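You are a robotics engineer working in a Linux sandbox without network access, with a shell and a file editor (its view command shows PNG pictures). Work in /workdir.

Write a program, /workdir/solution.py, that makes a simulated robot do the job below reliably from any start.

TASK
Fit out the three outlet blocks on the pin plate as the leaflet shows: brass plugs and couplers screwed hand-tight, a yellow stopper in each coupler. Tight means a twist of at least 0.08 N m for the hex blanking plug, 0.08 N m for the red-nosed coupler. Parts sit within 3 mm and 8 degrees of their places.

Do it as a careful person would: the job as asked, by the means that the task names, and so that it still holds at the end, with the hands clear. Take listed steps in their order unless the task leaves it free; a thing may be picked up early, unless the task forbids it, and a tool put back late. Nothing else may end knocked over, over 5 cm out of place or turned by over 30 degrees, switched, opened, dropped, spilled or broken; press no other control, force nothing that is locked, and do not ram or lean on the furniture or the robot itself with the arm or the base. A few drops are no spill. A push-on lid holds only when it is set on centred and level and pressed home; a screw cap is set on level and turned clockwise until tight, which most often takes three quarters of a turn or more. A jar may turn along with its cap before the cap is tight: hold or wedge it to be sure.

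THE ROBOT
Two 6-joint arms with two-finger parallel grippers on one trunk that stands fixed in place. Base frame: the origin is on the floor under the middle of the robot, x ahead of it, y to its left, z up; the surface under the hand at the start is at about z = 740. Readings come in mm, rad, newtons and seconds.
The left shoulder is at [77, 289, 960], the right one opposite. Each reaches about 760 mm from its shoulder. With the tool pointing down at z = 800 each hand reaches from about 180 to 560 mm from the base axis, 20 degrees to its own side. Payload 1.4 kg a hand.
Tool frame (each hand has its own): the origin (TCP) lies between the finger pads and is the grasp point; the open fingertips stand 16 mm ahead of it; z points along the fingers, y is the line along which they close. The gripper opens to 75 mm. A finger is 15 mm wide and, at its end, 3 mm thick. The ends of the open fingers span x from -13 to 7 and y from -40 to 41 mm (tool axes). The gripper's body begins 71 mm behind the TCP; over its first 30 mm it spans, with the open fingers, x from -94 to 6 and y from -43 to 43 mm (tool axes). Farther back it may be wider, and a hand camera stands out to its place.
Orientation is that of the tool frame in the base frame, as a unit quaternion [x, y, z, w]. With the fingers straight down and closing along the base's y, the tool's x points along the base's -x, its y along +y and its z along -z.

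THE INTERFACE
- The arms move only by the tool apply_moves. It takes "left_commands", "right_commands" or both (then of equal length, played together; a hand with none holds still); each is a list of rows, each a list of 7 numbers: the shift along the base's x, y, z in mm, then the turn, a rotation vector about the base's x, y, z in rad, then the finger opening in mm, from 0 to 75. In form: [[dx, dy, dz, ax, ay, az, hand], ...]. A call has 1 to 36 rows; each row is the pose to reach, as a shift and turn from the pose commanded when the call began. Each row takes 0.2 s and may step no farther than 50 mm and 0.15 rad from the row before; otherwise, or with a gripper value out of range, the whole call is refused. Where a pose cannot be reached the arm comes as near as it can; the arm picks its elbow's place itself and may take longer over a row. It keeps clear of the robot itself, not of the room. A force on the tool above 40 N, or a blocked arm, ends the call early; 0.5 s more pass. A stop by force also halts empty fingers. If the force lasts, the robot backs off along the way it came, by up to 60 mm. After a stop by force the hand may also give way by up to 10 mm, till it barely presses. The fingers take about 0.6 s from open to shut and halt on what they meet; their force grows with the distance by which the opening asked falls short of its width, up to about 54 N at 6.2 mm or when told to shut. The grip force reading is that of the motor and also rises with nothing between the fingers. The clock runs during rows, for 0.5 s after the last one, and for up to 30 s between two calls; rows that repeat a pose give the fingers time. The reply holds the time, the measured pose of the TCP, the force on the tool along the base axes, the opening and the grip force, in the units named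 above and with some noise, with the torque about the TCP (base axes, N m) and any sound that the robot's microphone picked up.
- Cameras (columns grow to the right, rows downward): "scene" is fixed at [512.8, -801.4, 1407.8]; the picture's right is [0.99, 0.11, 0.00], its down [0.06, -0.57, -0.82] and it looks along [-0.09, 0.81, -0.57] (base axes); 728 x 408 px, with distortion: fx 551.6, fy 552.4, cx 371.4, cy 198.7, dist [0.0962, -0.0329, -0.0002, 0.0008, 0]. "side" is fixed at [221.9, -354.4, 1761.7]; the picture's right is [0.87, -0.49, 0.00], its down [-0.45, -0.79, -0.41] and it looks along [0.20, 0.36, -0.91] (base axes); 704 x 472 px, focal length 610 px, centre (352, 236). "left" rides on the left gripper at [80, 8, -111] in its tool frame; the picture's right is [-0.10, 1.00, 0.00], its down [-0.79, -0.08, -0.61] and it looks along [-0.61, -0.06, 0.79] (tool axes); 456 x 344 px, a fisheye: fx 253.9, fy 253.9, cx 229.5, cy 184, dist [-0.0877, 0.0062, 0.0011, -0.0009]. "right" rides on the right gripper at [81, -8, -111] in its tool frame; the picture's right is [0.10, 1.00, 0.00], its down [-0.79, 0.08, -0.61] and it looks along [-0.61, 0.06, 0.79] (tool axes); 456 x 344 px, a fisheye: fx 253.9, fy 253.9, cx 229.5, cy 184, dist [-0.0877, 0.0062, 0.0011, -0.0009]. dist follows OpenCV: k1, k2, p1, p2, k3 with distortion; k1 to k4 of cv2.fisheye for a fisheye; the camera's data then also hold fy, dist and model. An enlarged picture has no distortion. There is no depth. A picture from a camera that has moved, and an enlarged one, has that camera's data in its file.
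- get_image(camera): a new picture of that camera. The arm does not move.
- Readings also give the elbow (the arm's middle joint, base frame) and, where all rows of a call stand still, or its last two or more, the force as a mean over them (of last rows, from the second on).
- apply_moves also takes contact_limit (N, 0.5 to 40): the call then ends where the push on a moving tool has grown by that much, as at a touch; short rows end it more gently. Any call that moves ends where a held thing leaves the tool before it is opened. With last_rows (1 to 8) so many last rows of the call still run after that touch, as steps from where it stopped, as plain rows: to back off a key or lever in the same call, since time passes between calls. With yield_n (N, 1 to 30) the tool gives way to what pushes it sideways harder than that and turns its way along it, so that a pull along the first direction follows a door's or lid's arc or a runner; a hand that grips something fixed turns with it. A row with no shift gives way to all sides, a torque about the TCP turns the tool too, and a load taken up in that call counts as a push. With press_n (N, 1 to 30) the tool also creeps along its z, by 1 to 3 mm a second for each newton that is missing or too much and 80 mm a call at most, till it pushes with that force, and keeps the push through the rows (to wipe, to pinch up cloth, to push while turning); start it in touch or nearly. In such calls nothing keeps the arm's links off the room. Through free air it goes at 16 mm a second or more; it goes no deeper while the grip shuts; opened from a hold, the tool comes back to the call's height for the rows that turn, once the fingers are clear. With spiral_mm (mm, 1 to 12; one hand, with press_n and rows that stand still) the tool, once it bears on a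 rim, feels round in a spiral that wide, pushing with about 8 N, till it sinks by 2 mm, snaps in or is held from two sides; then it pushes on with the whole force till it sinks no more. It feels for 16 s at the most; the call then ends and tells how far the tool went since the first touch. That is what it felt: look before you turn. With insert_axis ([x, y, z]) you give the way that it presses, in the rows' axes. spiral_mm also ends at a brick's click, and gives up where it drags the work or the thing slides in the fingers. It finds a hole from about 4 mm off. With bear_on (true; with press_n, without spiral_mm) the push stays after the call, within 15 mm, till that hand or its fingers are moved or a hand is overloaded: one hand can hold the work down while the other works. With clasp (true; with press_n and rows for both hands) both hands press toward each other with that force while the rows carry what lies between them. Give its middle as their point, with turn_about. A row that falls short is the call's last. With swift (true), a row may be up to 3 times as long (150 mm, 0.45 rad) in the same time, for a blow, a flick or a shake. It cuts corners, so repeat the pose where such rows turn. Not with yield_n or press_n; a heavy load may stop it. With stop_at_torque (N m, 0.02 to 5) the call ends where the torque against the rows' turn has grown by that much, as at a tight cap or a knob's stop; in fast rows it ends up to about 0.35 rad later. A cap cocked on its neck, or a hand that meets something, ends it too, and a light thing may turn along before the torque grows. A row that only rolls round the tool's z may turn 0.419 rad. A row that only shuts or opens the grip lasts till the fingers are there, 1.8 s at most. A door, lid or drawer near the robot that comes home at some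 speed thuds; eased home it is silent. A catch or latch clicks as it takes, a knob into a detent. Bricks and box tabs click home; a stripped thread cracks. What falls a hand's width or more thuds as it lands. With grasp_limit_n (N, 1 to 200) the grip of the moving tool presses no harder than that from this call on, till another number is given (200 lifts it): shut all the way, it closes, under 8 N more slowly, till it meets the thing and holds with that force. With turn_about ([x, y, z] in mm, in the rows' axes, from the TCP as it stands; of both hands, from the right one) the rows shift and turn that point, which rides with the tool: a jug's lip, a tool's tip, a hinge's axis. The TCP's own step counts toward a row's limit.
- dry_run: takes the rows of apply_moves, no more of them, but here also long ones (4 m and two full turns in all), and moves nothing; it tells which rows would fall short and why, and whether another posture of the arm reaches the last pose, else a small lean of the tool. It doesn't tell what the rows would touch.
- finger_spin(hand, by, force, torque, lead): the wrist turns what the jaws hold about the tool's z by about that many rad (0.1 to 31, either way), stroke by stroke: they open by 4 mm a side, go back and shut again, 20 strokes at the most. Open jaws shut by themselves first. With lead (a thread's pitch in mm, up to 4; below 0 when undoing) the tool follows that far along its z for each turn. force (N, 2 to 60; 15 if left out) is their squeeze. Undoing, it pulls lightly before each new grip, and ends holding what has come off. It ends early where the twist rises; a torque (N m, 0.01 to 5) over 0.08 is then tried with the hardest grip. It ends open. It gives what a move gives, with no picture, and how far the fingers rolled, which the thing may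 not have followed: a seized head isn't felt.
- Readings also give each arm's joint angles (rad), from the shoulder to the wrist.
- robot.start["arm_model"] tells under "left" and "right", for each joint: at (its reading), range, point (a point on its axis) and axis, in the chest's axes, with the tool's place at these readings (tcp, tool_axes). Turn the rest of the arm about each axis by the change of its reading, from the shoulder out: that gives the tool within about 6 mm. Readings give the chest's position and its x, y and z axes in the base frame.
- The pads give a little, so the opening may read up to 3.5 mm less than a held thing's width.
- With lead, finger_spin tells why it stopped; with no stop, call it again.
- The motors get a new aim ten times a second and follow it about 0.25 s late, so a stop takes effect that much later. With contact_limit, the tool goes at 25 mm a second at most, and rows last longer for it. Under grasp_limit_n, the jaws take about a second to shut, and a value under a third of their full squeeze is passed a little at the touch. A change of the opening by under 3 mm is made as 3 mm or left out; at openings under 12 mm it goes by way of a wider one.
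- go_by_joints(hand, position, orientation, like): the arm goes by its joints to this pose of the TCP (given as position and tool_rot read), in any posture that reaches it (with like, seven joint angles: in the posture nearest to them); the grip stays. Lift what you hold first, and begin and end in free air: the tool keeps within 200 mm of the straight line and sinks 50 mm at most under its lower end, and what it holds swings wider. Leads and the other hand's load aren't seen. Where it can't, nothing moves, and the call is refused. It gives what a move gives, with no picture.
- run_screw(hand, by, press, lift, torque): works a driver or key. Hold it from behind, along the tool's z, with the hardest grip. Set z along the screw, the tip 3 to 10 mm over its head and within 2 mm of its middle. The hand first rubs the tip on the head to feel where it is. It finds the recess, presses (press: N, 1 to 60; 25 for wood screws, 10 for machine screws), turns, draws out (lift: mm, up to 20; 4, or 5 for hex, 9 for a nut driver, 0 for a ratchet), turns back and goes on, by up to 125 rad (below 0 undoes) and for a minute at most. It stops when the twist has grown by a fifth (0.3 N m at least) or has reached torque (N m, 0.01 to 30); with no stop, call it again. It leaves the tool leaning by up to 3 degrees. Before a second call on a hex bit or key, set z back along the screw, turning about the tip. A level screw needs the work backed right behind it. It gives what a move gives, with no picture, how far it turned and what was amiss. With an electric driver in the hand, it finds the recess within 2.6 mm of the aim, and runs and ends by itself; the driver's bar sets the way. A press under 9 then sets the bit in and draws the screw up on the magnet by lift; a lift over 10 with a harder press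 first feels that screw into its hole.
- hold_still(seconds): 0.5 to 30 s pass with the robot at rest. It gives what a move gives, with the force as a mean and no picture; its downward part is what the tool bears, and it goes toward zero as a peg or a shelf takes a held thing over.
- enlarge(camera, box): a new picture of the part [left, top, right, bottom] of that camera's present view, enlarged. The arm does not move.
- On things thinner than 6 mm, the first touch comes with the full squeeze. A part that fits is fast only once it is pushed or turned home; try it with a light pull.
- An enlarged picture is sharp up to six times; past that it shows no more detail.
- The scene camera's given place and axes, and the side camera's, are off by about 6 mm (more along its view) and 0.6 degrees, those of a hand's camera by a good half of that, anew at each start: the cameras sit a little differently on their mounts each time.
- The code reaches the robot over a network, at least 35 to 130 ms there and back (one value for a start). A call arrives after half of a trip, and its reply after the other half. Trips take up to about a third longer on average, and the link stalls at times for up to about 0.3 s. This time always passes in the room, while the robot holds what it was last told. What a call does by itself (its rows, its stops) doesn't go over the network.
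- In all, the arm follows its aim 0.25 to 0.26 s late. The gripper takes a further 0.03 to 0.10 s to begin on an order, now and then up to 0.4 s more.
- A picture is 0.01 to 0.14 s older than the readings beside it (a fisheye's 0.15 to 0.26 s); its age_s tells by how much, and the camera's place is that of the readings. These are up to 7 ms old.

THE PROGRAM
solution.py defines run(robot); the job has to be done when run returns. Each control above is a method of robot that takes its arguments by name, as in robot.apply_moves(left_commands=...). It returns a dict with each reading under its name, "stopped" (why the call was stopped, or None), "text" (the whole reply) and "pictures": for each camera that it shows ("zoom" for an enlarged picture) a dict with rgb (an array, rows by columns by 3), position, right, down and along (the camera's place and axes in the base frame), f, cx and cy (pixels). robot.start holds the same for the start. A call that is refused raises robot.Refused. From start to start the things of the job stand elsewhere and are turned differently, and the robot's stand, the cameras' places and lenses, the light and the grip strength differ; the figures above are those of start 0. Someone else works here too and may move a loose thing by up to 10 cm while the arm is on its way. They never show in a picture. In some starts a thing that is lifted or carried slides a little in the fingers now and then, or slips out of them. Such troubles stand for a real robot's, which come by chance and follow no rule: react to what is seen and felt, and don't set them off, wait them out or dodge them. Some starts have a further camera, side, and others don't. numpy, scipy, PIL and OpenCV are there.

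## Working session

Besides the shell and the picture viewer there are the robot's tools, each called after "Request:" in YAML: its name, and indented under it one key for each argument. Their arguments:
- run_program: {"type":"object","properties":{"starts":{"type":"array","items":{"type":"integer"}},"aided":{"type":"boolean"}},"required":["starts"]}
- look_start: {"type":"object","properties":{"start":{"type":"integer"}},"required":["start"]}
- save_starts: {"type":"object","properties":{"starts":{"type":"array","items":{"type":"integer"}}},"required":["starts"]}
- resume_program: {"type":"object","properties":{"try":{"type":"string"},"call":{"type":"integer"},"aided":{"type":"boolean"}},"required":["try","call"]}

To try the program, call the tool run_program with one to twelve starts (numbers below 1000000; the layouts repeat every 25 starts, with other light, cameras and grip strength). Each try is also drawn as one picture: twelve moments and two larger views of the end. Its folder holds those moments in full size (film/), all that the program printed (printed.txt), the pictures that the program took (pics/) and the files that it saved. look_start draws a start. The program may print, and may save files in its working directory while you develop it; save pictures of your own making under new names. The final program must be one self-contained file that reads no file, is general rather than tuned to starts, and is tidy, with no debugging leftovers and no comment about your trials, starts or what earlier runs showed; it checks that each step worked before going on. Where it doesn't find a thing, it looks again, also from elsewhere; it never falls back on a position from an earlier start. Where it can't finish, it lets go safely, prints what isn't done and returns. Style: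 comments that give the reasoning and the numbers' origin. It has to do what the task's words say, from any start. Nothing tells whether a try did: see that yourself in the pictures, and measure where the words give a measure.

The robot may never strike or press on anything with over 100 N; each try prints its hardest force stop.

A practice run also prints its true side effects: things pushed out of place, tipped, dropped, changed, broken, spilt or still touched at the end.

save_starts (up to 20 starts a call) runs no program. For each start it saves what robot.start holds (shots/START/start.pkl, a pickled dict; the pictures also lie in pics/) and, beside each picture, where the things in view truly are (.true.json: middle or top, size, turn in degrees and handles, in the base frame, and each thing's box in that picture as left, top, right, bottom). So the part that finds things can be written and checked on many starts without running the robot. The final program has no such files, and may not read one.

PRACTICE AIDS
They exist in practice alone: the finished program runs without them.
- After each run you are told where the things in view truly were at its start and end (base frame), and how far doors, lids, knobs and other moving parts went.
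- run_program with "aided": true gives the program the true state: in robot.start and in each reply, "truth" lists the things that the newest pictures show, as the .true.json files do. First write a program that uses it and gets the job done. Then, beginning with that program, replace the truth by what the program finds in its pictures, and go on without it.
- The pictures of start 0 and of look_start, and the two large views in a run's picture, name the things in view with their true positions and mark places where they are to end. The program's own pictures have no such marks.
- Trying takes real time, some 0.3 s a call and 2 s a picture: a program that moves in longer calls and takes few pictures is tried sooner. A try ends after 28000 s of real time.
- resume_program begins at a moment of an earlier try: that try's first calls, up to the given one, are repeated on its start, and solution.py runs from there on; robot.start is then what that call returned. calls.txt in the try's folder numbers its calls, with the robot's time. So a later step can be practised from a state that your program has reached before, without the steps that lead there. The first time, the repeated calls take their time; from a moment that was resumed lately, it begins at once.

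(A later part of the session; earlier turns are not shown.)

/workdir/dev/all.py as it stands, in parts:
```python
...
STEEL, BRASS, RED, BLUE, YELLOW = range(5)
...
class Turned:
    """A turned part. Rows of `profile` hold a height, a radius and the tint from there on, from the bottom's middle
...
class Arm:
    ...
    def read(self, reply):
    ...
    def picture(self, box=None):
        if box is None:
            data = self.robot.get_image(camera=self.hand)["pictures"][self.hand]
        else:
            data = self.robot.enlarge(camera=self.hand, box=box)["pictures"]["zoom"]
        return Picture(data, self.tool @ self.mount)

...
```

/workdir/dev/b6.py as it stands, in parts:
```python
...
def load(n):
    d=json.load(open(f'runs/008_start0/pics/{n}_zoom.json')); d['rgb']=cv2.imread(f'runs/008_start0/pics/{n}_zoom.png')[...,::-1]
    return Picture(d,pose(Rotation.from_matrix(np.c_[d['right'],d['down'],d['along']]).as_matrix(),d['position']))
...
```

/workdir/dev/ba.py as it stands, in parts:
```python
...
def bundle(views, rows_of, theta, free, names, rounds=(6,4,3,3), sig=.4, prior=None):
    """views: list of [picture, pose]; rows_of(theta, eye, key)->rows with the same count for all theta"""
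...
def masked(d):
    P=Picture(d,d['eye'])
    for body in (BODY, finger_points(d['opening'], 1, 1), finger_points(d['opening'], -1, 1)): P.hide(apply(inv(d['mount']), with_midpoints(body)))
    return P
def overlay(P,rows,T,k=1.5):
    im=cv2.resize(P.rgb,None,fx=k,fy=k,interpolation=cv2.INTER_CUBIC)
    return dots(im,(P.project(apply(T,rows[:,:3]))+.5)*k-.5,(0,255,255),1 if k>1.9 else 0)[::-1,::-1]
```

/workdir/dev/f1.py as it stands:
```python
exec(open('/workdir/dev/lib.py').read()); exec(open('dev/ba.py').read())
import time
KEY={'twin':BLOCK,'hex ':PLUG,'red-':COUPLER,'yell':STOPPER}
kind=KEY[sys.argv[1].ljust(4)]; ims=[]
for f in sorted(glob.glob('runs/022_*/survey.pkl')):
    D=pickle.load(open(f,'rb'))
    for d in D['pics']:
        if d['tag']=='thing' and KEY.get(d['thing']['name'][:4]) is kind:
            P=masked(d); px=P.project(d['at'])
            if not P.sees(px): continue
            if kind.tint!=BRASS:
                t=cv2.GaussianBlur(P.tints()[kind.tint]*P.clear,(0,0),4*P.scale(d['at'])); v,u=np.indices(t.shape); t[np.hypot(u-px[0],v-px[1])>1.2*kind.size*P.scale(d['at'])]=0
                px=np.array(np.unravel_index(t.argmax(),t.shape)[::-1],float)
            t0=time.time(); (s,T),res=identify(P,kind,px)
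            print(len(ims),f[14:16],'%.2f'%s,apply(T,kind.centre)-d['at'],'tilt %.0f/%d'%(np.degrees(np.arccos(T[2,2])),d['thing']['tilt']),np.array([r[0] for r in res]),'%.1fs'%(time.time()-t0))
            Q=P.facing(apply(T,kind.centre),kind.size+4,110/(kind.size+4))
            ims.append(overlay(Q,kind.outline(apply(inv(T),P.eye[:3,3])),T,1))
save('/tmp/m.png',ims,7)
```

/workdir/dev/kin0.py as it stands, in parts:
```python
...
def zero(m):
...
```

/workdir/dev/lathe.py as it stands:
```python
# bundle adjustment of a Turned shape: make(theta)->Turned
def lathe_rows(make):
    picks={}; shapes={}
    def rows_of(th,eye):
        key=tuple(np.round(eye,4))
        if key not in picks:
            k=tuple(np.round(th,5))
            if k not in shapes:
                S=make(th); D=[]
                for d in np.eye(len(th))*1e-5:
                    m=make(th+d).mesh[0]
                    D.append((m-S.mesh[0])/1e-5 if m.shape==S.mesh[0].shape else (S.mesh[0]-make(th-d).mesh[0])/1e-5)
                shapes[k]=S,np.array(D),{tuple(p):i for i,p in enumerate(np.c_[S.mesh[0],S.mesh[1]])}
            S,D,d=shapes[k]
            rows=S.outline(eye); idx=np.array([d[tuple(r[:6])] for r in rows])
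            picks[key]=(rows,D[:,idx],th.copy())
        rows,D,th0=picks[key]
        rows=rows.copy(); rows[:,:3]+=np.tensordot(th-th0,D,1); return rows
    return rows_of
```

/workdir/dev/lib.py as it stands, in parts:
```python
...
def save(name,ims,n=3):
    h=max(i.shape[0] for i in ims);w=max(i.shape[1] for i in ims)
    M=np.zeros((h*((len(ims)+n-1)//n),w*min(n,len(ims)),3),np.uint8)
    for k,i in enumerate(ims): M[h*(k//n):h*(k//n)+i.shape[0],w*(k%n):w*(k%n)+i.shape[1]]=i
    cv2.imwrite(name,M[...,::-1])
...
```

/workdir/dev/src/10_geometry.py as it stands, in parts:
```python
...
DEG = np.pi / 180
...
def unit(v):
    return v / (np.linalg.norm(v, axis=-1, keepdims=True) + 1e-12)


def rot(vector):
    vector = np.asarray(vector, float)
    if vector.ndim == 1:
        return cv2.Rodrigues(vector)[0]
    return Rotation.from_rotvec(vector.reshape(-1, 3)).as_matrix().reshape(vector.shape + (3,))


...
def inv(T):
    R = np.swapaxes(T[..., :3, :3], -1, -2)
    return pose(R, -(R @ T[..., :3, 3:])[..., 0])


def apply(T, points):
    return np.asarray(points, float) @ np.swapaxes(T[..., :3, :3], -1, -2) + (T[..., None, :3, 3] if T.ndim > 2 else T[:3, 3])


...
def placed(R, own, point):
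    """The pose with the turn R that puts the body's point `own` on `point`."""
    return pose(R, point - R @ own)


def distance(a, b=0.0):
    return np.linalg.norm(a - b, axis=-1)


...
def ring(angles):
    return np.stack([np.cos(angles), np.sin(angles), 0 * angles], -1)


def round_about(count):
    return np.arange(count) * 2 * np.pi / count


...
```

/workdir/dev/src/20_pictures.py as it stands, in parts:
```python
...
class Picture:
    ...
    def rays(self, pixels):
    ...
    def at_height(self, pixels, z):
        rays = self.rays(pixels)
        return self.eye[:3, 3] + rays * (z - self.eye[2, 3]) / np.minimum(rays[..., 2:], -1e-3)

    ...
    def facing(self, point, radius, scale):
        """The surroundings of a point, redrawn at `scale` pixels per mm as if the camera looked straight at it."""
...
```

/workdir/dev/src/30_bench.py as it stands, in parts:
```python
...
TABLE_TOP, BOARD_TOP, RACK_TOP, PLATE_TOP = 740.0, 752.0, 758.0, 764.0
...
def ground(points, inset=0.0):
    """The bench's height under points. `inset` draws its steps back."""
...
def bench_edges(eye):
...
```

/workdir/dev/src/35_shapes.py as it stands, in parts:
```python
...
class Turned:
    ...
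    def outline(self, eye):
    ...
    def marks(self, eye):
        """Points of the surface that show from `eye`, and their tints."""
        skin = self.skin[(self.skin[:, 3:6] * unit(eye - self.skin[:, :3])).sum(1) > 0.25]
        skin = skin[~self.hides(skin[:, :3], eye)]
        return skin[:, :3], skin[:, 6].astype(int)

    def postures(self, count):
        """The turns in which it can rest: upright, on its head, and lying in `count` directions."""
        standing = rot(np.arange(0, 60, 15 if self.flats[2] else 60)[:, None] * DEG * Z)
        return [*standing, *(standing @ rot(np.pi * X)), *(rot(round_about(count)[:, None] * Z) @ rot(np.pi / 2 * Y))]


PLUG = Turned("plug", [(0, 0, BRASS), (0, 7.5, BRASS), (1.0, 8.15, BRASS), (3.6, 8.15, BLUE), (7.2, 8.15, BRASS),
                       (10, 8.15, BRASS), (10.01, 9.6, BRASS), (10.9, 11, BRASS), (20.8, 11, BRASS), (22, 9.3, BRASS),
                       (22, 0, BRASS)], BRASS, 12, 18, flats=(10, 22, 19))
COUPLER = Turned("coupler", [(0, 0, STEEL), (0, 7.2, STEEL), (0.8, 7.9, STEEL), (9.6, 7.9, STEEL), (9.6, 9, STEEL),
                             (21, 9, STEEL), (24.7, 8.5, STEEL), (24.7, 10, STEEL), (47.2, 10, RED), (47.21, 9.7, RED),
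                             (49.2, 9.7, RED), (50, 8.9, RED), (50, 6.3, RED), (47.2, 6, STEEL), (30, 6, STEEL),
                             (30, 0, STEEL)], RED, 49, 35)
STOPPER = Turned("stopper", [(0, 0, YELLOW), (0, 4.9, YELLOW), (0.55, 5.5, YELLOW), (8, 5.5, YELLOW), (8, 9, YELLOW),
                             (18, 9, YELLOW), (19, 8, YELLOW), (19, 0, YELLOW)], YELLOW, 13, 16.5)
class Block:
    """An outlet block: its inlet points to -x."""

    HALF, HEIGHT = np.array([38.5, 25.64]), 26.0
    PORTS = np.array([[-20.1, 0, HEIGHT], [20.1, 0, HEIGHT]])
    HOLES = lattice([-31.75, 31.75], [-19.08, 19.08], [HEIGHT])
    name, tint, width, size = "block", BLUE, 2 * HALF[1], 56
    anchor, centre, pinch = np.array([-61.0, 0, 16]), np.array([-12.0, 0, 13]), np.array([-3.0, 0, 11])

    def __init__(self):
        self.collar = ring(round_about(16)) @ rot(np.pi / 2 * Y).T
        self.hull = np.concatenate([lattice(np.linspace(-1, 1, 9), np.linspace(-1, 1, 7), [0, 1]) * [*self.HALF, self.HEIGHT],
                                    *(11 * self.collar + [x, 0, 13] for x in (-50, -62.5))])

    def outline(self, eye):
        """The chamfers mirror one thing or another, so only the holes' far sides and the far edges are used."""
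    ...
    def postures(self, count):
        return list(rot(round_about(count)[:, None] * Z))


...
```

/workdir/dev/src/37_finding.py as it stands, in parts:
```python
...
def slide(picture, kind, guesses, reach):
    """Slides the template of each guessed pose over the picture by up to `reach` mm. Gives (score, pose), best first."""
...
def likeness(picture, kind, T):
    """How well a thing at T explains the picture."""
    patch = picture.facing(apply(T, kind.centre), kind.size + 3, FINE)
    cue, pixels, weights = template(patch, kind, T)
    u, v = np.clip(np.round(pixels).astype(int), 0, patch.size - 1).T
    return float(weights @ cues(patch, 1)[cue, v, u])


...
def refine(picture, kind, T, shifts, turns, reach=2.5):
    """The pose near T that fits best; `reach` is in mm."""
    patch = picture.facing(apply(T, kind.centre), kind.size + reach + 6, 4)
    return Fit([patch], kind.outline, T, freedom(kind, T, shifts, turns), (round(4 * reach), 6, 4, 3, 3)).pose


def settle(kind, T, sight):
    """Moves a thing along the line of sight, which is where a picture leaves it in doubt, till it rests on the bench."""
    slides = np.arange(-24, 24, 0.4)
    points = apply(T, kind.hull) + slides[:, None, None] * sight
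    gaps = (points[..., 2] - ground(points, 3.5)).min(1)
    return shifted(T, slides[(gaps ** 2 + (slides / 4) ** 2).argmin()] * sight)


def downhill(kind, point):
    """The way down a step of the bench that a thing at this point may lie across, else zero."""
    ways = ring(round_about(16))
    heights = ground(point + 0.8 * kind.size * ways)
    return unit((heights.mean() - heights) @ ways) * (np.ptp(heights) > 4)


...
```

View /tmp/m.png

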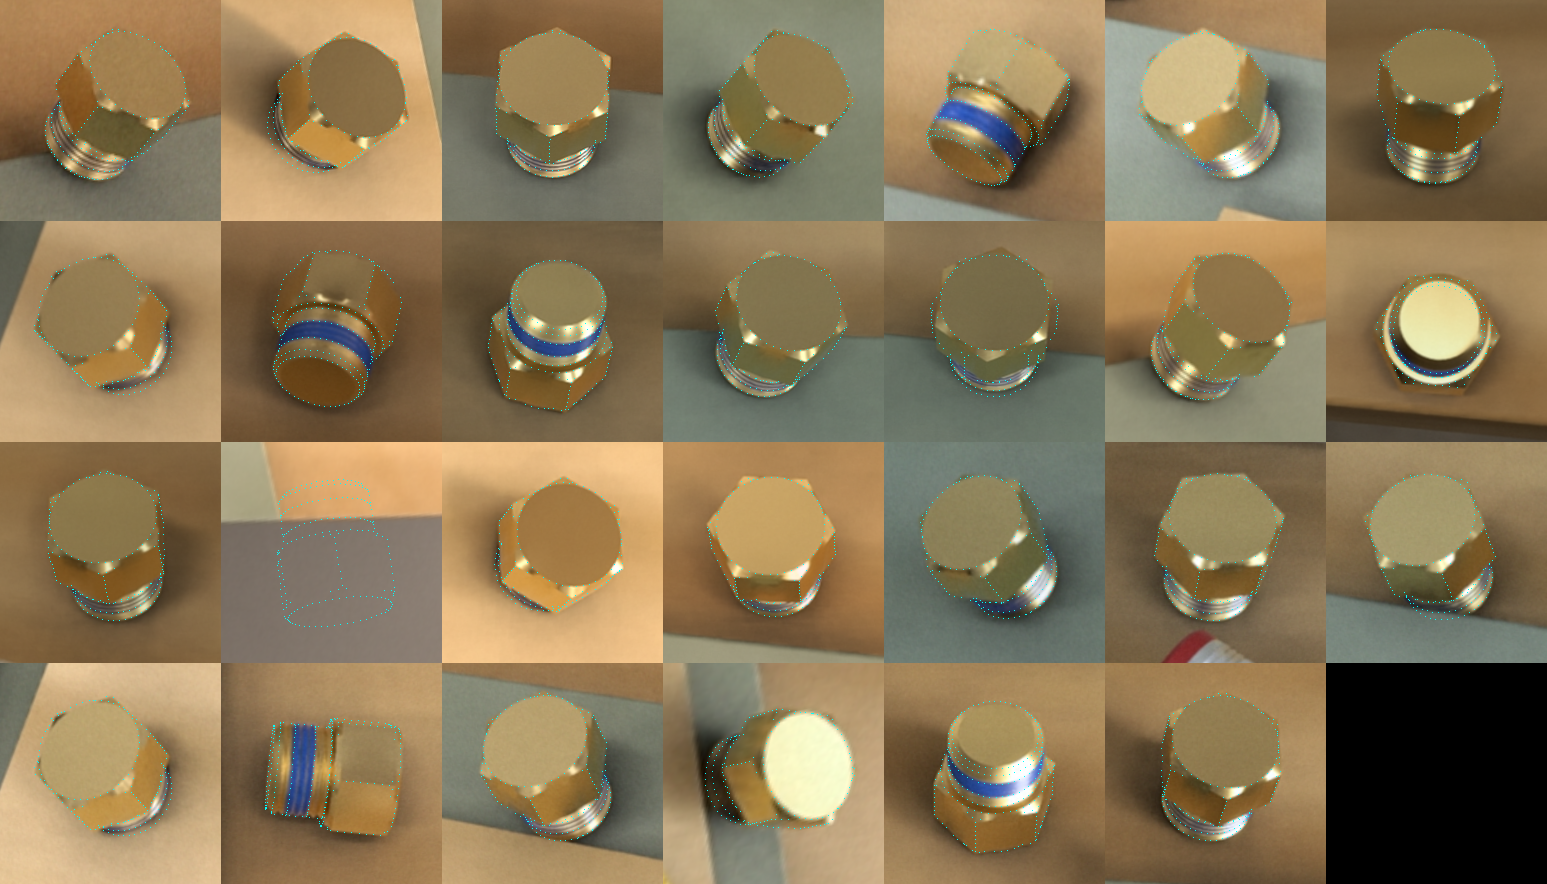

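```bash
cd /workdir; python3 dev/f1.py red-; cp /tmp/m.png /tmp/r.png; python3 dev/f1.py yell; cp /tmp/m.png /tmp/y.png;  python3 dev/f1.py twin
```

```text
0 25 0.19 [-6.16 -0.7  -0.27] tilt 91/118 [ 0.19  0.09  0.06 -0.03] 0.2s
1 25 0.63 [-0.38 -0.64  0.48] tilt 2/0 [0.63 0.18 0.11 0.19] 0.4s
2 25 0.51 [ 0.18 -0.14  0.4 ] tilt 91/91 [0.51 0.33 0.13 0.22] 0.4s
3 27 0.51 [ 1.48 -3.83 -1.43] tilt 86/91 [0.51 0.11 0.09 0.02] 0.2s
4 27 0.63 [-0.06 -0.14  0.47] tilt 89/89 [0.63 0.23 0.14 0.2 ] 0.3s
5 27 0.71 [ 0.81  0.67 -0.82] tilt 1/0 [0.71 0.21 0.23 0.16] 0.4s
6 30 0.54 [-1.79 -0.52 -0.12] tilt 88/91 [0.54 0.34 0.16 0.3 ] 0.4s
7 30 0.49 [-0.66 -1.02  1.38] tilt 89/91 [0.49 0.45 0.23 0.23] 0.3s
8 30 0.58 [ 1.47  0.09 -0.78] tilt 89/90 [0.58 0.27 0.48 0.2 ] 0.3s
9 32 0.18 [-5.53  0.38 -0.64] tilt 90/118 [0.18 0.09 0.03 0.13] 0.2s
10 32 0.52 [ 1.56  3.48 -1.4 ] tilt 87/91 [ 0.52  0.13  0.07 -0.  ] 0.2s
11 32 0.71 [ 0.51 -0.01 -0.03] tilt 1/0 [0.71 0.35 0.09 0.08] 0.3s
12 38 0.44 [ 0.64 -0.29 -0.92] tilt 91/91 [0.44 0.16 0.17 0.07] 0.4s
13 38 0.57 [ 0.57 -0.86  0.49] tilt 88/89 [0.57 0.14 0.13 0.05] 0.2s
14 38 0.49 [ 0.64 -0.3   1.64] tilt 88/89 [0.49 0.2  0.33 0.25] 0.3s
15 41 0.52 [-0.16  0.89  1.79] tilt 88/91 [0.5  0.52 0.23 0.15] 0.3s
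16 41 0.66 [ 0.06 -2.14 -0.67] tilt 1/0 [0.66 0.33 0.33 0.26] 0.4s
17 41 0.42 [0.31 1.72 2.35] tilt 88/89 [ 0.42  0.03  0.02 -0.04] 0.2s
18 42 0.39 [-1.73  0.87  0.43] tilt 88/89 [0.39 0.1  0.1  0.03] 0.2s
19 42 0.56 [-0.76  0.21  1.05] tilt 91/91 [0.56 0.27 0.24 0.02] 0.3s
20 42 0.36 [-1.16  0.49  3.35] tilt 104/89 [0.36 0.35 0.26 0.09] 0.4s
21 43 0.50 [-0.21 -2.89  0.64] tilt 89/91 [0.5  0.29 0.13 0.17] 0.4s
22 43 0.64 [-0.55 -2.71  0.46] tilt 92/91 [0.64 0.3  0.11 0.39] 0.3s
23 43 0.28 [-3.96  1.78  0.63] tilt 93/113 [ 0.28  0.07  0.12 -0.03] 0.2s
24 47 0.62 [ 1.18 -1.88  0.85] tilt 88/89 [0.62 0.36 0.22 0.21] 0.3s
25 47 0.54 [-0.24  0.11  1.68] tilt 89/91 [0.54 0.4  0.37 0.51] 0.4s
26 47 0.32 [ 0.46 -0.08  0.61] tilt 86/89 [ 0.32  0.12  0.04 -0.07] 0.2s
0 25 0.75 [-1.6   0.84  1.59] tilt 0/0 [0.75 0.44 0.3  0.33] 0.1s
1 25 0.75 [-0.93  0.43  1.2 ] tilt 0/0 [0.75 0.38 0.43 0.33] 0.1s
2 25 0.70 [-1.1   0.07  1.17] tilt 0/0 [0.7  0.39 0.38 0.32] 0.1s
3 27 0.72 [-1.84 -3.01  0.17] tilt 1/0 [0.72 0.36 0.4  0.43] 0.1s
4 27 0.73 [-2.13  0.87  1.56] tilt 0/0 [0.73 0.45 0.35 0.38] 0.1s
5 27 0.69 [-1.35  2.3   1.42] tilt 1/0 [0.69 0.37 0.4  0.34] 0.1s
6 30 0.72 [-1.3   5.42  1.98] tilt 1/0 [0.72 0.42 0.31 0.32] 0.1s
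7 30 0.78 [-1.08  0.27 -0.12] tilt 0/0 [0.78 0.43 0.33 0.31] 0.1s
8 30 0.74 [-0.77  0.8  -0.02] tilt 1/0 [0.74 0.45 0.36 0.36] 0.1s
9 32 0.78 [-3.78 -0.41  1.96] tilt 1/0 [0.78 0.44 0.33 0.33] 0.1s
10 32 0.77 [-3.97  0.02  2.05] tilt 0/0 [0.77 0.47 0.37 0.31] 0.1s
11 32 0.75 [-1.72  0.26  1.21] tilt 0/0 [0.75 0.44 0.35 0.31] 0.1s
12 38 0.76 [-5.59  0.55  6.91] tilt 1/0 [0.76 0.47 0.36 0.33] 0.1s
13 38 0.77 [-3.36  2.66  1.62] tilt 1/0 [0.77 0.44 0.35 0.34] 0.1s
14 38 0.75 [-0.27 -0.09  0.64] tilt 1/0 [0.75 0.42 0.38 0.42] 0.1s
15 41 0.00 [-57.54 -63.04   0.09] tilt 90/0 [ 0.    0.   -0.15  0.  ] 0.1s
16 41 0.64 [-1.34  0.15  1.05] tilt 0/0 [0.64 0.34 0.32 0.29] 0.1s
17 41 0.72 [-1.12  0.91  1.23] tilt 1/0 [0.72 0.43 0.35 0.44] 0.1s
18 42 0.61 [-2.19  0.97  0.2 ] tilt 90/90 [0.61 0.29 0.33 0.38] 0.1s
19 42 0.76 [-1.48  0.78  1.04] tilt 1/0 [0.76 0.43 0.3  0.39] 0.1s
20 42 0.70 [-1.92 -0.2   0.67] tilt 0/0 [0.7  0.39 0.37 0.35] 0.1s
21 43 0.74 [-1.85  0.39  0.19] tilt 0/0 [0.74 0.43 0.4  0.35] 0.1s
22 43 0.70 [-1.08  1.46  0.08] tilt 1/0 [0.7  0.45 0.38 0.41] 0.1s
23 43 0.62 [-2.25  0.66 -0.29] tilt 90/90 [0.62 0.27 0.4  0.23] 0.1s
24 47 0.57 [ 0.07 -0.43  0.77] tilt 0/0 [0.57 0.26 0.23 0.2 ] 0.1s
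25 47 0.76 [-2.13  1.    1.1 ] tilt 0/0 [0.76 0.45 0.33 0.28] 0.1s
26 47 0.69 [-2.03  0.37  0.69] tilt 0/0 [0.69 0.39 0.31 0.39] 0.1s
0 25 0.81 [-3.75 -1.52  1.19] tilt 1/0 [0.81 0.15 0.17 0.11] 0.6s
1 25 0.81 [ 1.   -0.47  0.15] tilt 0/0 [0.81 0.15 0.15 0.09] 0.4s
2 25 0.81 [0.91 0.24 0.69] tilt 0/0 [0.81 0.22 0.17 0.17] 0.5s
3 27 0.79 [-2.33 -2.7  -0.09] tilt 1/0 [0.79 0.15 0.07 0.06] 0.4s
4 27 0.81 [ 0.38 -0.31  0.09] tilt 0/0 [0.81 0.09 0.15 0.15] 0.4s
5 27 0.82 [0.25 0.48 0.63] tilt 0/0 [0.82 0.15 0.18 0.16] 0.6s
6 30 0.83 [-3.93 -0.2   2.99] tilt 1/0 [0.83 0.18 0.15 0.09] 0.5s
7 30 0.83 [1.32 8.46 0.65] tilt 0/0 [0.83 0.1  0.14 0.13] 0.4s
8 30 0.82 [1.07 9.26 1.2 ] tilt 0/0 [0.82 0.16 0.16 0.12] 0.6s
9 32 0.80 [-2.99  0.15  2.54] tilt 1/0 [0.8  0.15 0.04 0.07] 0.4s
10 32 0.80 [ 0.65 -0.75  0.62] tilt 0/0 [0.8  0.13 0.14 0.13] 0.4s
11 32 0.82 [0.24 0.98 0.73] tilt 1/0 [0.82 0.82 0.11 0.15] 0.6s
12 38 0.80 [-5.31 -0.69  6.33] tilt 0/0 [0.79 0.8  0.12 0.13] 0.6s
13 38 0.83 [0.33 0.66 0.47] tilt 0/0 [0.83 0.14 0.18 0.02] 0.6s
14 38 0.12 [  4.24 -55.58  15.49] tilt 31/0 [ 0.04  0.12 -0.03  0.1 ] 0.6s
15 41 0.35 [ 0.64 -0.18 -0.97] tilt 18/19 [0.35 0.13 0.1  0.08] 0.6s
16 41 0.83 [ 0.94 -0.88  0.74] tilt 0/0 [0.83 0.13 0.15 0.15] 0.4s
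17 41 0.84 [ 1.2  -0.05  0.52] tilt 0/0 [0.84 0.24 0.18 0.19] 0.6s
18 42 0.79 [-3.5  -4.1   3.42] tilt 1/0 [0.77 0.79 0.24 0.06] 0.6s
19 42 0.82 [0.38 1.07 0.37] tilt 0/0 [0.82 0.82 0.21 0.16] 0.6s
20 42 0.70 [0.37 0.7  0.26] tilt 1/0 [ 0.7   0.08 -0.02  0.15] 0.4s
21 43 0.83 [-3.92 -0.64  0.57] tilt 1/0 [0.83 0.15 0.06 0.08] 0.4s
22 43 0.83 [0.21 0.2  0.94] tilt 0/0 [0.83 0.23 0.17 0.01] 0.6s
23 43 0.08 [ -0.79 -56.4   19.44] tilt 34/0 [ 0.05  0.08 -0.03 -0.06] 0.6s
24 47 0.81 [-0.37 -0.56  0.16] tilt 1/0 [0.81 0.3  0.15 0.15] 0.6s
25 47 0.82 [ 0.96 -0.02 -0.28] tilt 0/0 [0.82 0.13 0.15 0.15] 0.4s
26 47 0.80 [ 1.06  0.79 -0.3 ] tilt 0/0 [0.8  0.11 0.11 0.13] 0.4s
```

View /tmp/r.png

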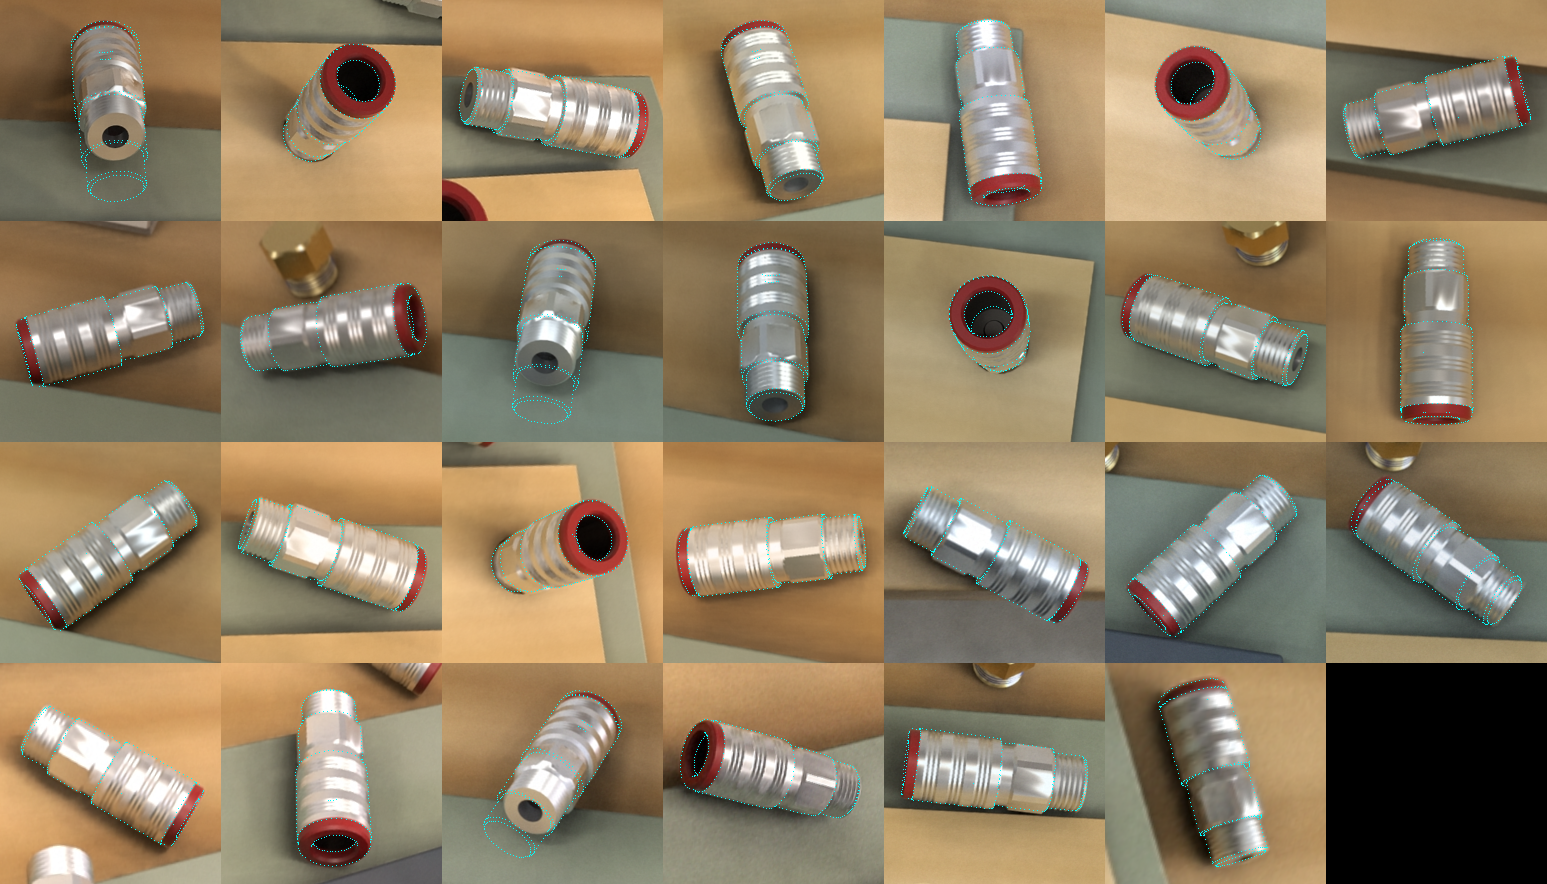

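```bash
cd /workdir; python3 - <<'E'
p='dev/src/37_finding.py'; s=open(p).read()
i=s.index('def downhill')
s=s[:i]+'''def downhill(kind, T):
    """The way down a step of the bench that a long thing at T may lean over, else zero."""
    ways = ring(round_about(16))
    heights = ground(apply(T, kind.centre) + 0.8 * kind.size * ways)
    return unit((heights.mean() - heights) @ ways) * (np.ptp(heights) > 4 and kind.size > max(20, kind.length * abs(T[2, 2])))


def tilt_doubt(kind, T):
    """A thing that leans may do so at any angle; the others stand or lie level."""
    return 0.15 if 0.1 < abs(T[2, 2]) < 0.99 else 0.03


def identify(picture, kind, pixel):
    """The likeness and the pose of the best thing of this kind whose anchor shows near a pixel."""
    sight, level = picture.rays(pixel), ground(picture.at_height(pixel, BOARD_TOP + 10))

    def resting(R):
        return placed(R, kind.anchor, picture.at_height(pixel, level - ((kind.hull - kind.anchor) @ R[2]).min()))

    guesses = [resting(R) for R in kind.postures(12 * round(kind.size / 8))]
    for T in guesses[:]:
        down = downhill(kind, T)
        if down.any():
            guesses += [resting(rot(np.cross(Z, down) * tilt) @ T[:3, :3]) for tilt in (15 * DEG, 29 * DEG)]
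    tried, results = [], []
    for _, T in slide(picture, kind, guesses, 11):
        if len(tried) < 5 and all(distance(T[:3, :3].ravel(), R.ravel()) > 0.3 for R in tried):
            tried.append(T[:3, :3])
            tilt = tilt_doubt(kind, T)
            T = settle(kind, refine(picture, kind, T, [2 * X, 2 * Y, 2 * Z, 8 * sight], [tilt * X, tilt * Y, 0.2 * Z]), sight)
            T = refine(picture, kind, T, [X, Y, 0.5 * Z], [tilt * X / 2, tilt * Y / 2, 0.05 * Z], 1.5)
            results.append((likeness(picture, kind, T), T))
    return max(results, key=lambda result: result[0]), results
'''
open(p,'w').write(s)
p='dev/src/35_shapes.py'; s=open(p).read()
s=s.replace('name, tint, width, size = "block", BLUE, 2 * HALF[1], 56','name, tint, width, length, size = "block", BLUE, 2 * HALF[1], HEIGHT, 56')
s=s.replace('''        skin = self.skin[(self.skin[:, 3:6] * unit(eye - self.skin[:, :3])).sum(1) > 0.25]
''','''        facing = (self.skin[:, 3:6] * unit(eye - self.skin[:, :3])).sum(1)
        skin = self.skin[facing > np.where(self.skin[:, 6] == BLUE, 0.75, 0.25)]  # at a slant the thread's glint hides the blue
''')
open(p,'w').write(s)
E
cat >> dev/f1.py <<'E'
pickle.dump(FOUND,open('/tmp/found_%s.pkl'%kind.name,'wb'))
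E
sed -i 's/^kind=KEY\(.*\); ims=\[\]/kind=KEY\1; ims=[]; FOUND=[]/; s/^            Q=P.facing/            FOUND.append((d,T,s)); Q=P.facing/' dev/f1.py
python3 dev/f1.py hex | awk '{printf "%s ", $3} END {print ""}'; python3 dev/f1.py red- | sed -n '1p;10p;21p;24p'
cat > /tmp/v.py <<'E'
exec(open('/workdir/dev/lib.py').read()); exec(open('dev/ba.py').read())
ims=[]
for kind,sel in ((PLUG,(22,8,9)),(COUPLER,(13,25,0))):
    F=pickle.load(open('/tmp/found_%s.pkl'%kind.name,'rb'))
    for i in sel:
        d,T,s=F[i]; P=masked(d); Q=P.facing(apply(T,kind.centre),kind.size+2,280/(kind.size+2)); ims.append(overlay(Q,kind.outline(apply(inv(T),P.eye[:3,3])),T,1))
save('/tmp/m.png',ims,3)
E
python3 /tmp/v.py
```

```text
0.34 0.46 0.41 0.40 0.44 0.34 0.37 0.44 0.49 0.41 0.34 0.30 0.36 0.51 0.40 -0.13 0.45 0.43 0.33 0.31 0.28 0.41 0.42 0.43 0.33 0.34 0.40 
0 25 0.41 [ 2.75 -0.98 -0.63] tilt 122/118 [0.41 0.31 0.19 0.18 0.05] 0.4s
9 32 0.41 [ 0.56  0.7  -0.3 ] tilt 118/118 [0.35 0.23 0.41 0.1  0.06] 0.4s
20 42 0.48 [-0.33 -0.67  1.03] tilt 88/89 [0.35 0.37 0.48 0.37 0.17] 0.4s
23 43 0.50 [ 0.65  0.25 -0.93] tilt 113/113 [0.5  0.44 0.28 0.14 0.1 ] 0.3s
```

View /tmp/m.png

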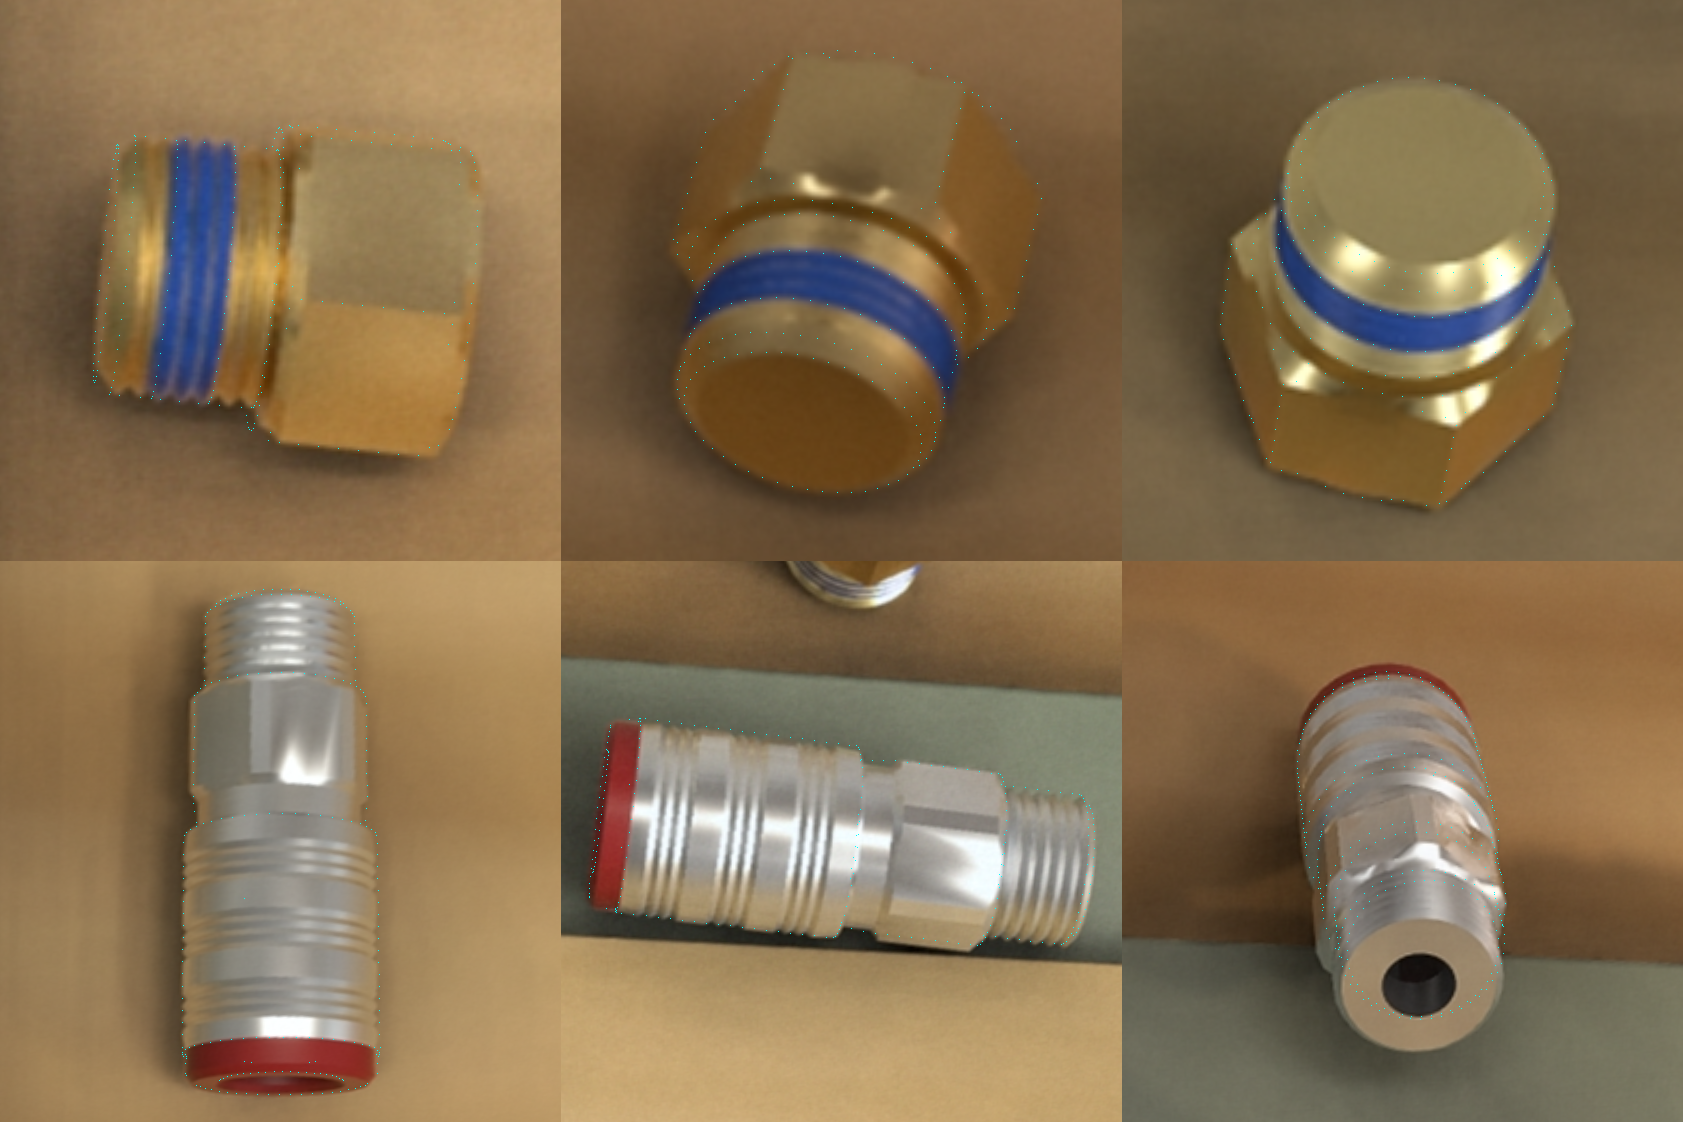

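```bash
cd /workdir; cat > dev/c2.py <<'E'
exec(open('/workdir/dev/lib.py').read()); exec(open('dev/ba.py').read()); exec(open('dev/lathe.py').read())
def views_of(kind,skip=()):
    V=[]
    for i,(d,T,s) in enumerate(pickle.load(open('/tmp/found_%s.pkl'%kind.name,'rb'))):
        if s>.3 and i not in skip: V.append([masked(d).facing(apply(T,kind.centre),kind.size+6,5),T])
    return V
def plug(t): return Turned('plug',[(0,0,BRASS),(0,t[0],BRASS),(t[1],t[2],BRASS),(t[3],t[2],BLUE),(t[4],t[2],BRASS),(t[5],t[2],BRASS),(t[5]+.01,t[6],BRASS),(t[7],11,BRASS),(t[8],11,BRASS),(t[9],t[10],BRASS),(t[9],0,BRASS)],BRASS,12,18,flats=(t[5],30,t[11]))
names='rb hb r b0 b1 h0 r0 h1 h2 H rt af'.split(); th=np.array([6.7,1.5,8.1,3.6,7.6,10.6,9.2,11.6,21,22,9.3,19])
V=views_of(PLUG); th=bundle(V,lathe_rows(plug),th,range(11),names,rounds=(5,4,3,3))
F=[(d,T) for d,T,s in pickle.load(open('/tmp/found_plug.pkl','rb')) if s>.3]
print('range',np.array([(apply(v[1],[0,0,11])-d['at'])@unit(d['at']-d['eye'][:3,3]) for v,(d,T) in zip(V,F)]))
def coupler(t): return Turned('coupler',[(8,0,STEEL),(8,t[0],STEEL),(0,t[0],STEEL),(0,t[1],STEEL),(t[2],t[3],STEEL),(t[4],t[3],STEEL),(t[4]+.8,t[5],STEEL),(t[6],t[5],STEEL),(t[6]+.01,t[7],STEEL),(t[8],t[7],STEEL),(t[8]+.5,10,STEEL),(t[9],10,RED),(t[9]+.01,t[10],RED),(t[11],t[10],RED),(t[12],t[13],RED),(t[12],t[14],RED),(t[9],t[15],STEEL),(30,t[15],STEEL),(30,0,STEEL)],RED,49,35)
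names='bore rb hb r h1 rh h2 rn h3 hr rr hc H rt ri ri2'.split(); th=np.array([3.5,7.2,.8,7.9,9.6,9,20.5,8.3,24.5,47,9.7,49.2,50,8.9,6.3,6])
V=views_of(COUPLER,(0,)); th=bundle(V,lathe_rows(coupler),th,range(16),names,rounds=(5,4,3,3))
F=[(d,T) for d,T,s in pickle.load(open('/tmp/found_coupler.pkl','rb'))[1:] if s>.3]
print('range',np.array([(apply(v[1],[0,0,25])-d['at'])@unit(d['at']-d['eye'][:3,3]) for v,(d,T) in zip(V,F)]))
E
python3 dev/c2.py
```

```text
inliers 0.77 med 0.28 rb=6.64(0.01) hb=1.11(0.02) r=8.17(0.01) b0=3.07(0.02) b1=6.99(0.02) h0=10.42(0.02) r0=9.24(0.01) h1=11.31(0.02) h2=21.01(0.03) H=21.94(0.03) rt=9.22(0.01)
range [-2.17  0.48 -3.76 -0.78 -2.23 -0.83 -5.92 -0.04 -0.66 -2.33 -3.01 -1.5   0.19 -5.61 -1.16  0.08 -4.31 -1.42 -3.02 -0.72 -2.43 -0.64 -2.24 -2.95 -3.31]
inliers 0.65 med 0.59 bore=3.52(0.01) rb=7.37(0.01) hb=0.40(0.01) r=7.93(0.01) h1=9.42(0.01) rh=9.34(0.01) h2=20.55(0.02) rn=8.69(0.01) h3=24.36(0.02) hr=47.70(0.04) rr=9.92(0.01) hc=49.85(0.06) H=51.06(0.04) rt=9.14(0.02) ri=6.30(0.02) ri2=5.92(0.01)
range [2.85 1.74 6.91 3.26 5.23 4.69 2.68 8.05 1.36 5.47 2.71 3.81 6.36 4.14 2.11 7.23 3.48 2.93 3.67 1.46 4.75 5.5  3.91 8.61 1.82 5.84]
```

```bash
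cd /workdir; python3 - <<'E'
p='dev/src/35_shapes.py'; s=open(p).read()
i=s.index('PLUG = Turned'); j=s.index('STOPPER = Turned')
s=s[:i]+'''PLUG = Turned("plug", [(0, 0, BRASS), (0, 6.65, BRASS), (1.1, 8.17, BRASS), (3.1, 8.17, BLUE), (7, 8.17, BRASS),
                       (10.4, 8.17, BRASS), (10.41, 9.25, BRASS), (11.3, 11, BRASS), (21, 11, BRASS), (22, 9.25, BRASS),
                       (22, 0, BRASS)], BRASS, 12, 18, flats=(10.4, 22, 19))
COUPLER = Turned("coupler", [(8, 0, STEEL), (8, 3.5, STEEL), (0, 3.5, STEEL), (0, 7.3, STEEL), (0.4, 7.88, STEEL),
                             (9.3, 7.88, STEEL), (10.1, 9.27, STEEL), (20.2, 9.27, STEEL), (20.21, 8.63, STEEL),
                             (24, 8.63, STEEL), (24.5, 9.93, STEEL), (46.9, 9.93, RED), (49, 9.85, RED), (50.2, 9.07, RED),
                             (50.2, 6.25, RED), (46.9, 5.9, STEEL), (30, 5.9, STEEL), (30, 0, STEEL)], RED, 49, 35)
'''+s[j:]
open(p,'w').write(s)
E
python3 dev/f1.py hex | awk '{printf "%s ", $3} END {print ""}'; python3 dev/f1.py red- | cut -c1-50 | paste - -
cat > /tmp/v.py <<'E'
exec(open('/workdir/dev/lib.py').read()); exec(open('dev/ba.py').read())
ims=[]
for st,idx in ((30,(0,1)),(38,(0,)),(32,(0,)),(41,(0,3))):
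    D=pickle.load(open(f'runs/022_start{st}/survey.pkl','rb')); W=[d for d in D['pics'] if d['tag']=='wide']
    for i in idx:
        P=masked(W[i]); print(st,i,W[i]['ok'],P.eye[:3,3]); ims.append(overlay(P,bench_edges(P.eye[:3,3]),np.eye(4),1.35))
save('/tmp/m.png',ims,3)
E
python3 /tmp/v.py
```

```text
0.35 0.46 0.44 0.41 0.47 0.35 0.38 0.42 0.51 0.43 0.38 0.34 0.37 0.47 0.43 -0.16 0.49 0.47 0.35 0.34 0.28 0.44 0.50 0.46 0.34 0.36 0.42 
0 25 0.30 [ 1.44 -0.88  0.78] tilt 120/118 [0.27 0	1 25 0.59 [ 0.36 -1.28 -0.4 ] tilt 2/0 [0.59 0.28 
2 25 0.55 [-0.4   0.16  1.34] tilt 91/91 [0.55 0.5	3 27 0.51 [ 0.5  -2.76  0.23] tilt 90/91 [ 0.51  0
4 27 0.56 [-0.39 -0.18  0.71] tilt 90/89 [0.55 0.5	5 27 0.62 [ 1.06  0.91 -1.27] tilt 1/0 [0.62 0.45 
6 30 0.52 [-1.47 -0.43 -0.17] tilt 90/91 [0.52 0.5	7 30 0.43 [-0.73 -0.95  1.62] tilt 90/91 [0.43 0.1
8 30 0.49 [ 2.01  0.69 -1.4 ] tilt 90/90 [0.49 0.4	9 32 0.31 [ 0.14  0.98 -2.21] tilt 109/118 [ 0.31 
10 32 0.57 [0.02 2.06 1.06] tilt 90/91 [ 0.57  0.0	11 32 0.67 [ 0.56  0.02 -0.35] tilt 1/0 [0.67 0.28
12 38 0.50 [ 0.33 -0.28 -0.2 ] tilt 90/91 [0.5  0.	13 38 0.49 [ 0.61 -0.93 -0.63] tilt 89/89 [ 0.49  
14 38 0.43 [ 0.56 -0.28  1.31] tilt 89/89 [0.43 0.	15 41 0.49 [ 0.33 -1.2  -0.29] tilt 82/91 [0.49 0.
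16 41 0.61 [ 0.11 -2.67 -1.28] tilt 1/0 [0.61 0.26	17 41 0.38 [0.4  2.6  1.51] tilt 86/89 [ 0.38  0.0
18 42 0.35 [-2.04  0.74  0.64] tilt 88/89 [0.35 0.	19 42 0.49 [-0.63  0.45  1.03] tilt 92/91 [0.49 0.
20 42 0.46 [-0.88 -0.21  2.28] tilt 88/89 [0.19 0.	21 43 0.39 [-1.28 -1.78  2.05] tilt 91/91 [0.39 0.
22 43 0.59 [-0.61 -2.7   0.25] tilt 92/91 [0.59 0.	23 43 0.61 [ 1.04  0.04 -0.82] tilt 112/113 [0.61 
24 47 0.56 [ 1.39 -2.75 -0.18] tilt 89/89 [0.56 0.	25 47 0.51 [-0.64  0.26  2.  ] tilt 91/91 [0.51 0.
26 47 0.29 [ 0.25 -0.15  0.86] tilt 86/89 [ 0.29  	
30 0 True [-241.48    4.53 1007.75]
30 1 True [-227.95  149.62 1008.46]
38 0 True [-231.2   158.76 1013.99]
32 0 True [-239.25  161.52 1007.27]
41 0 True [-233.85  162.77 1002.88]
41 3 True [-234.88 -150.59 1005.6 ]
```

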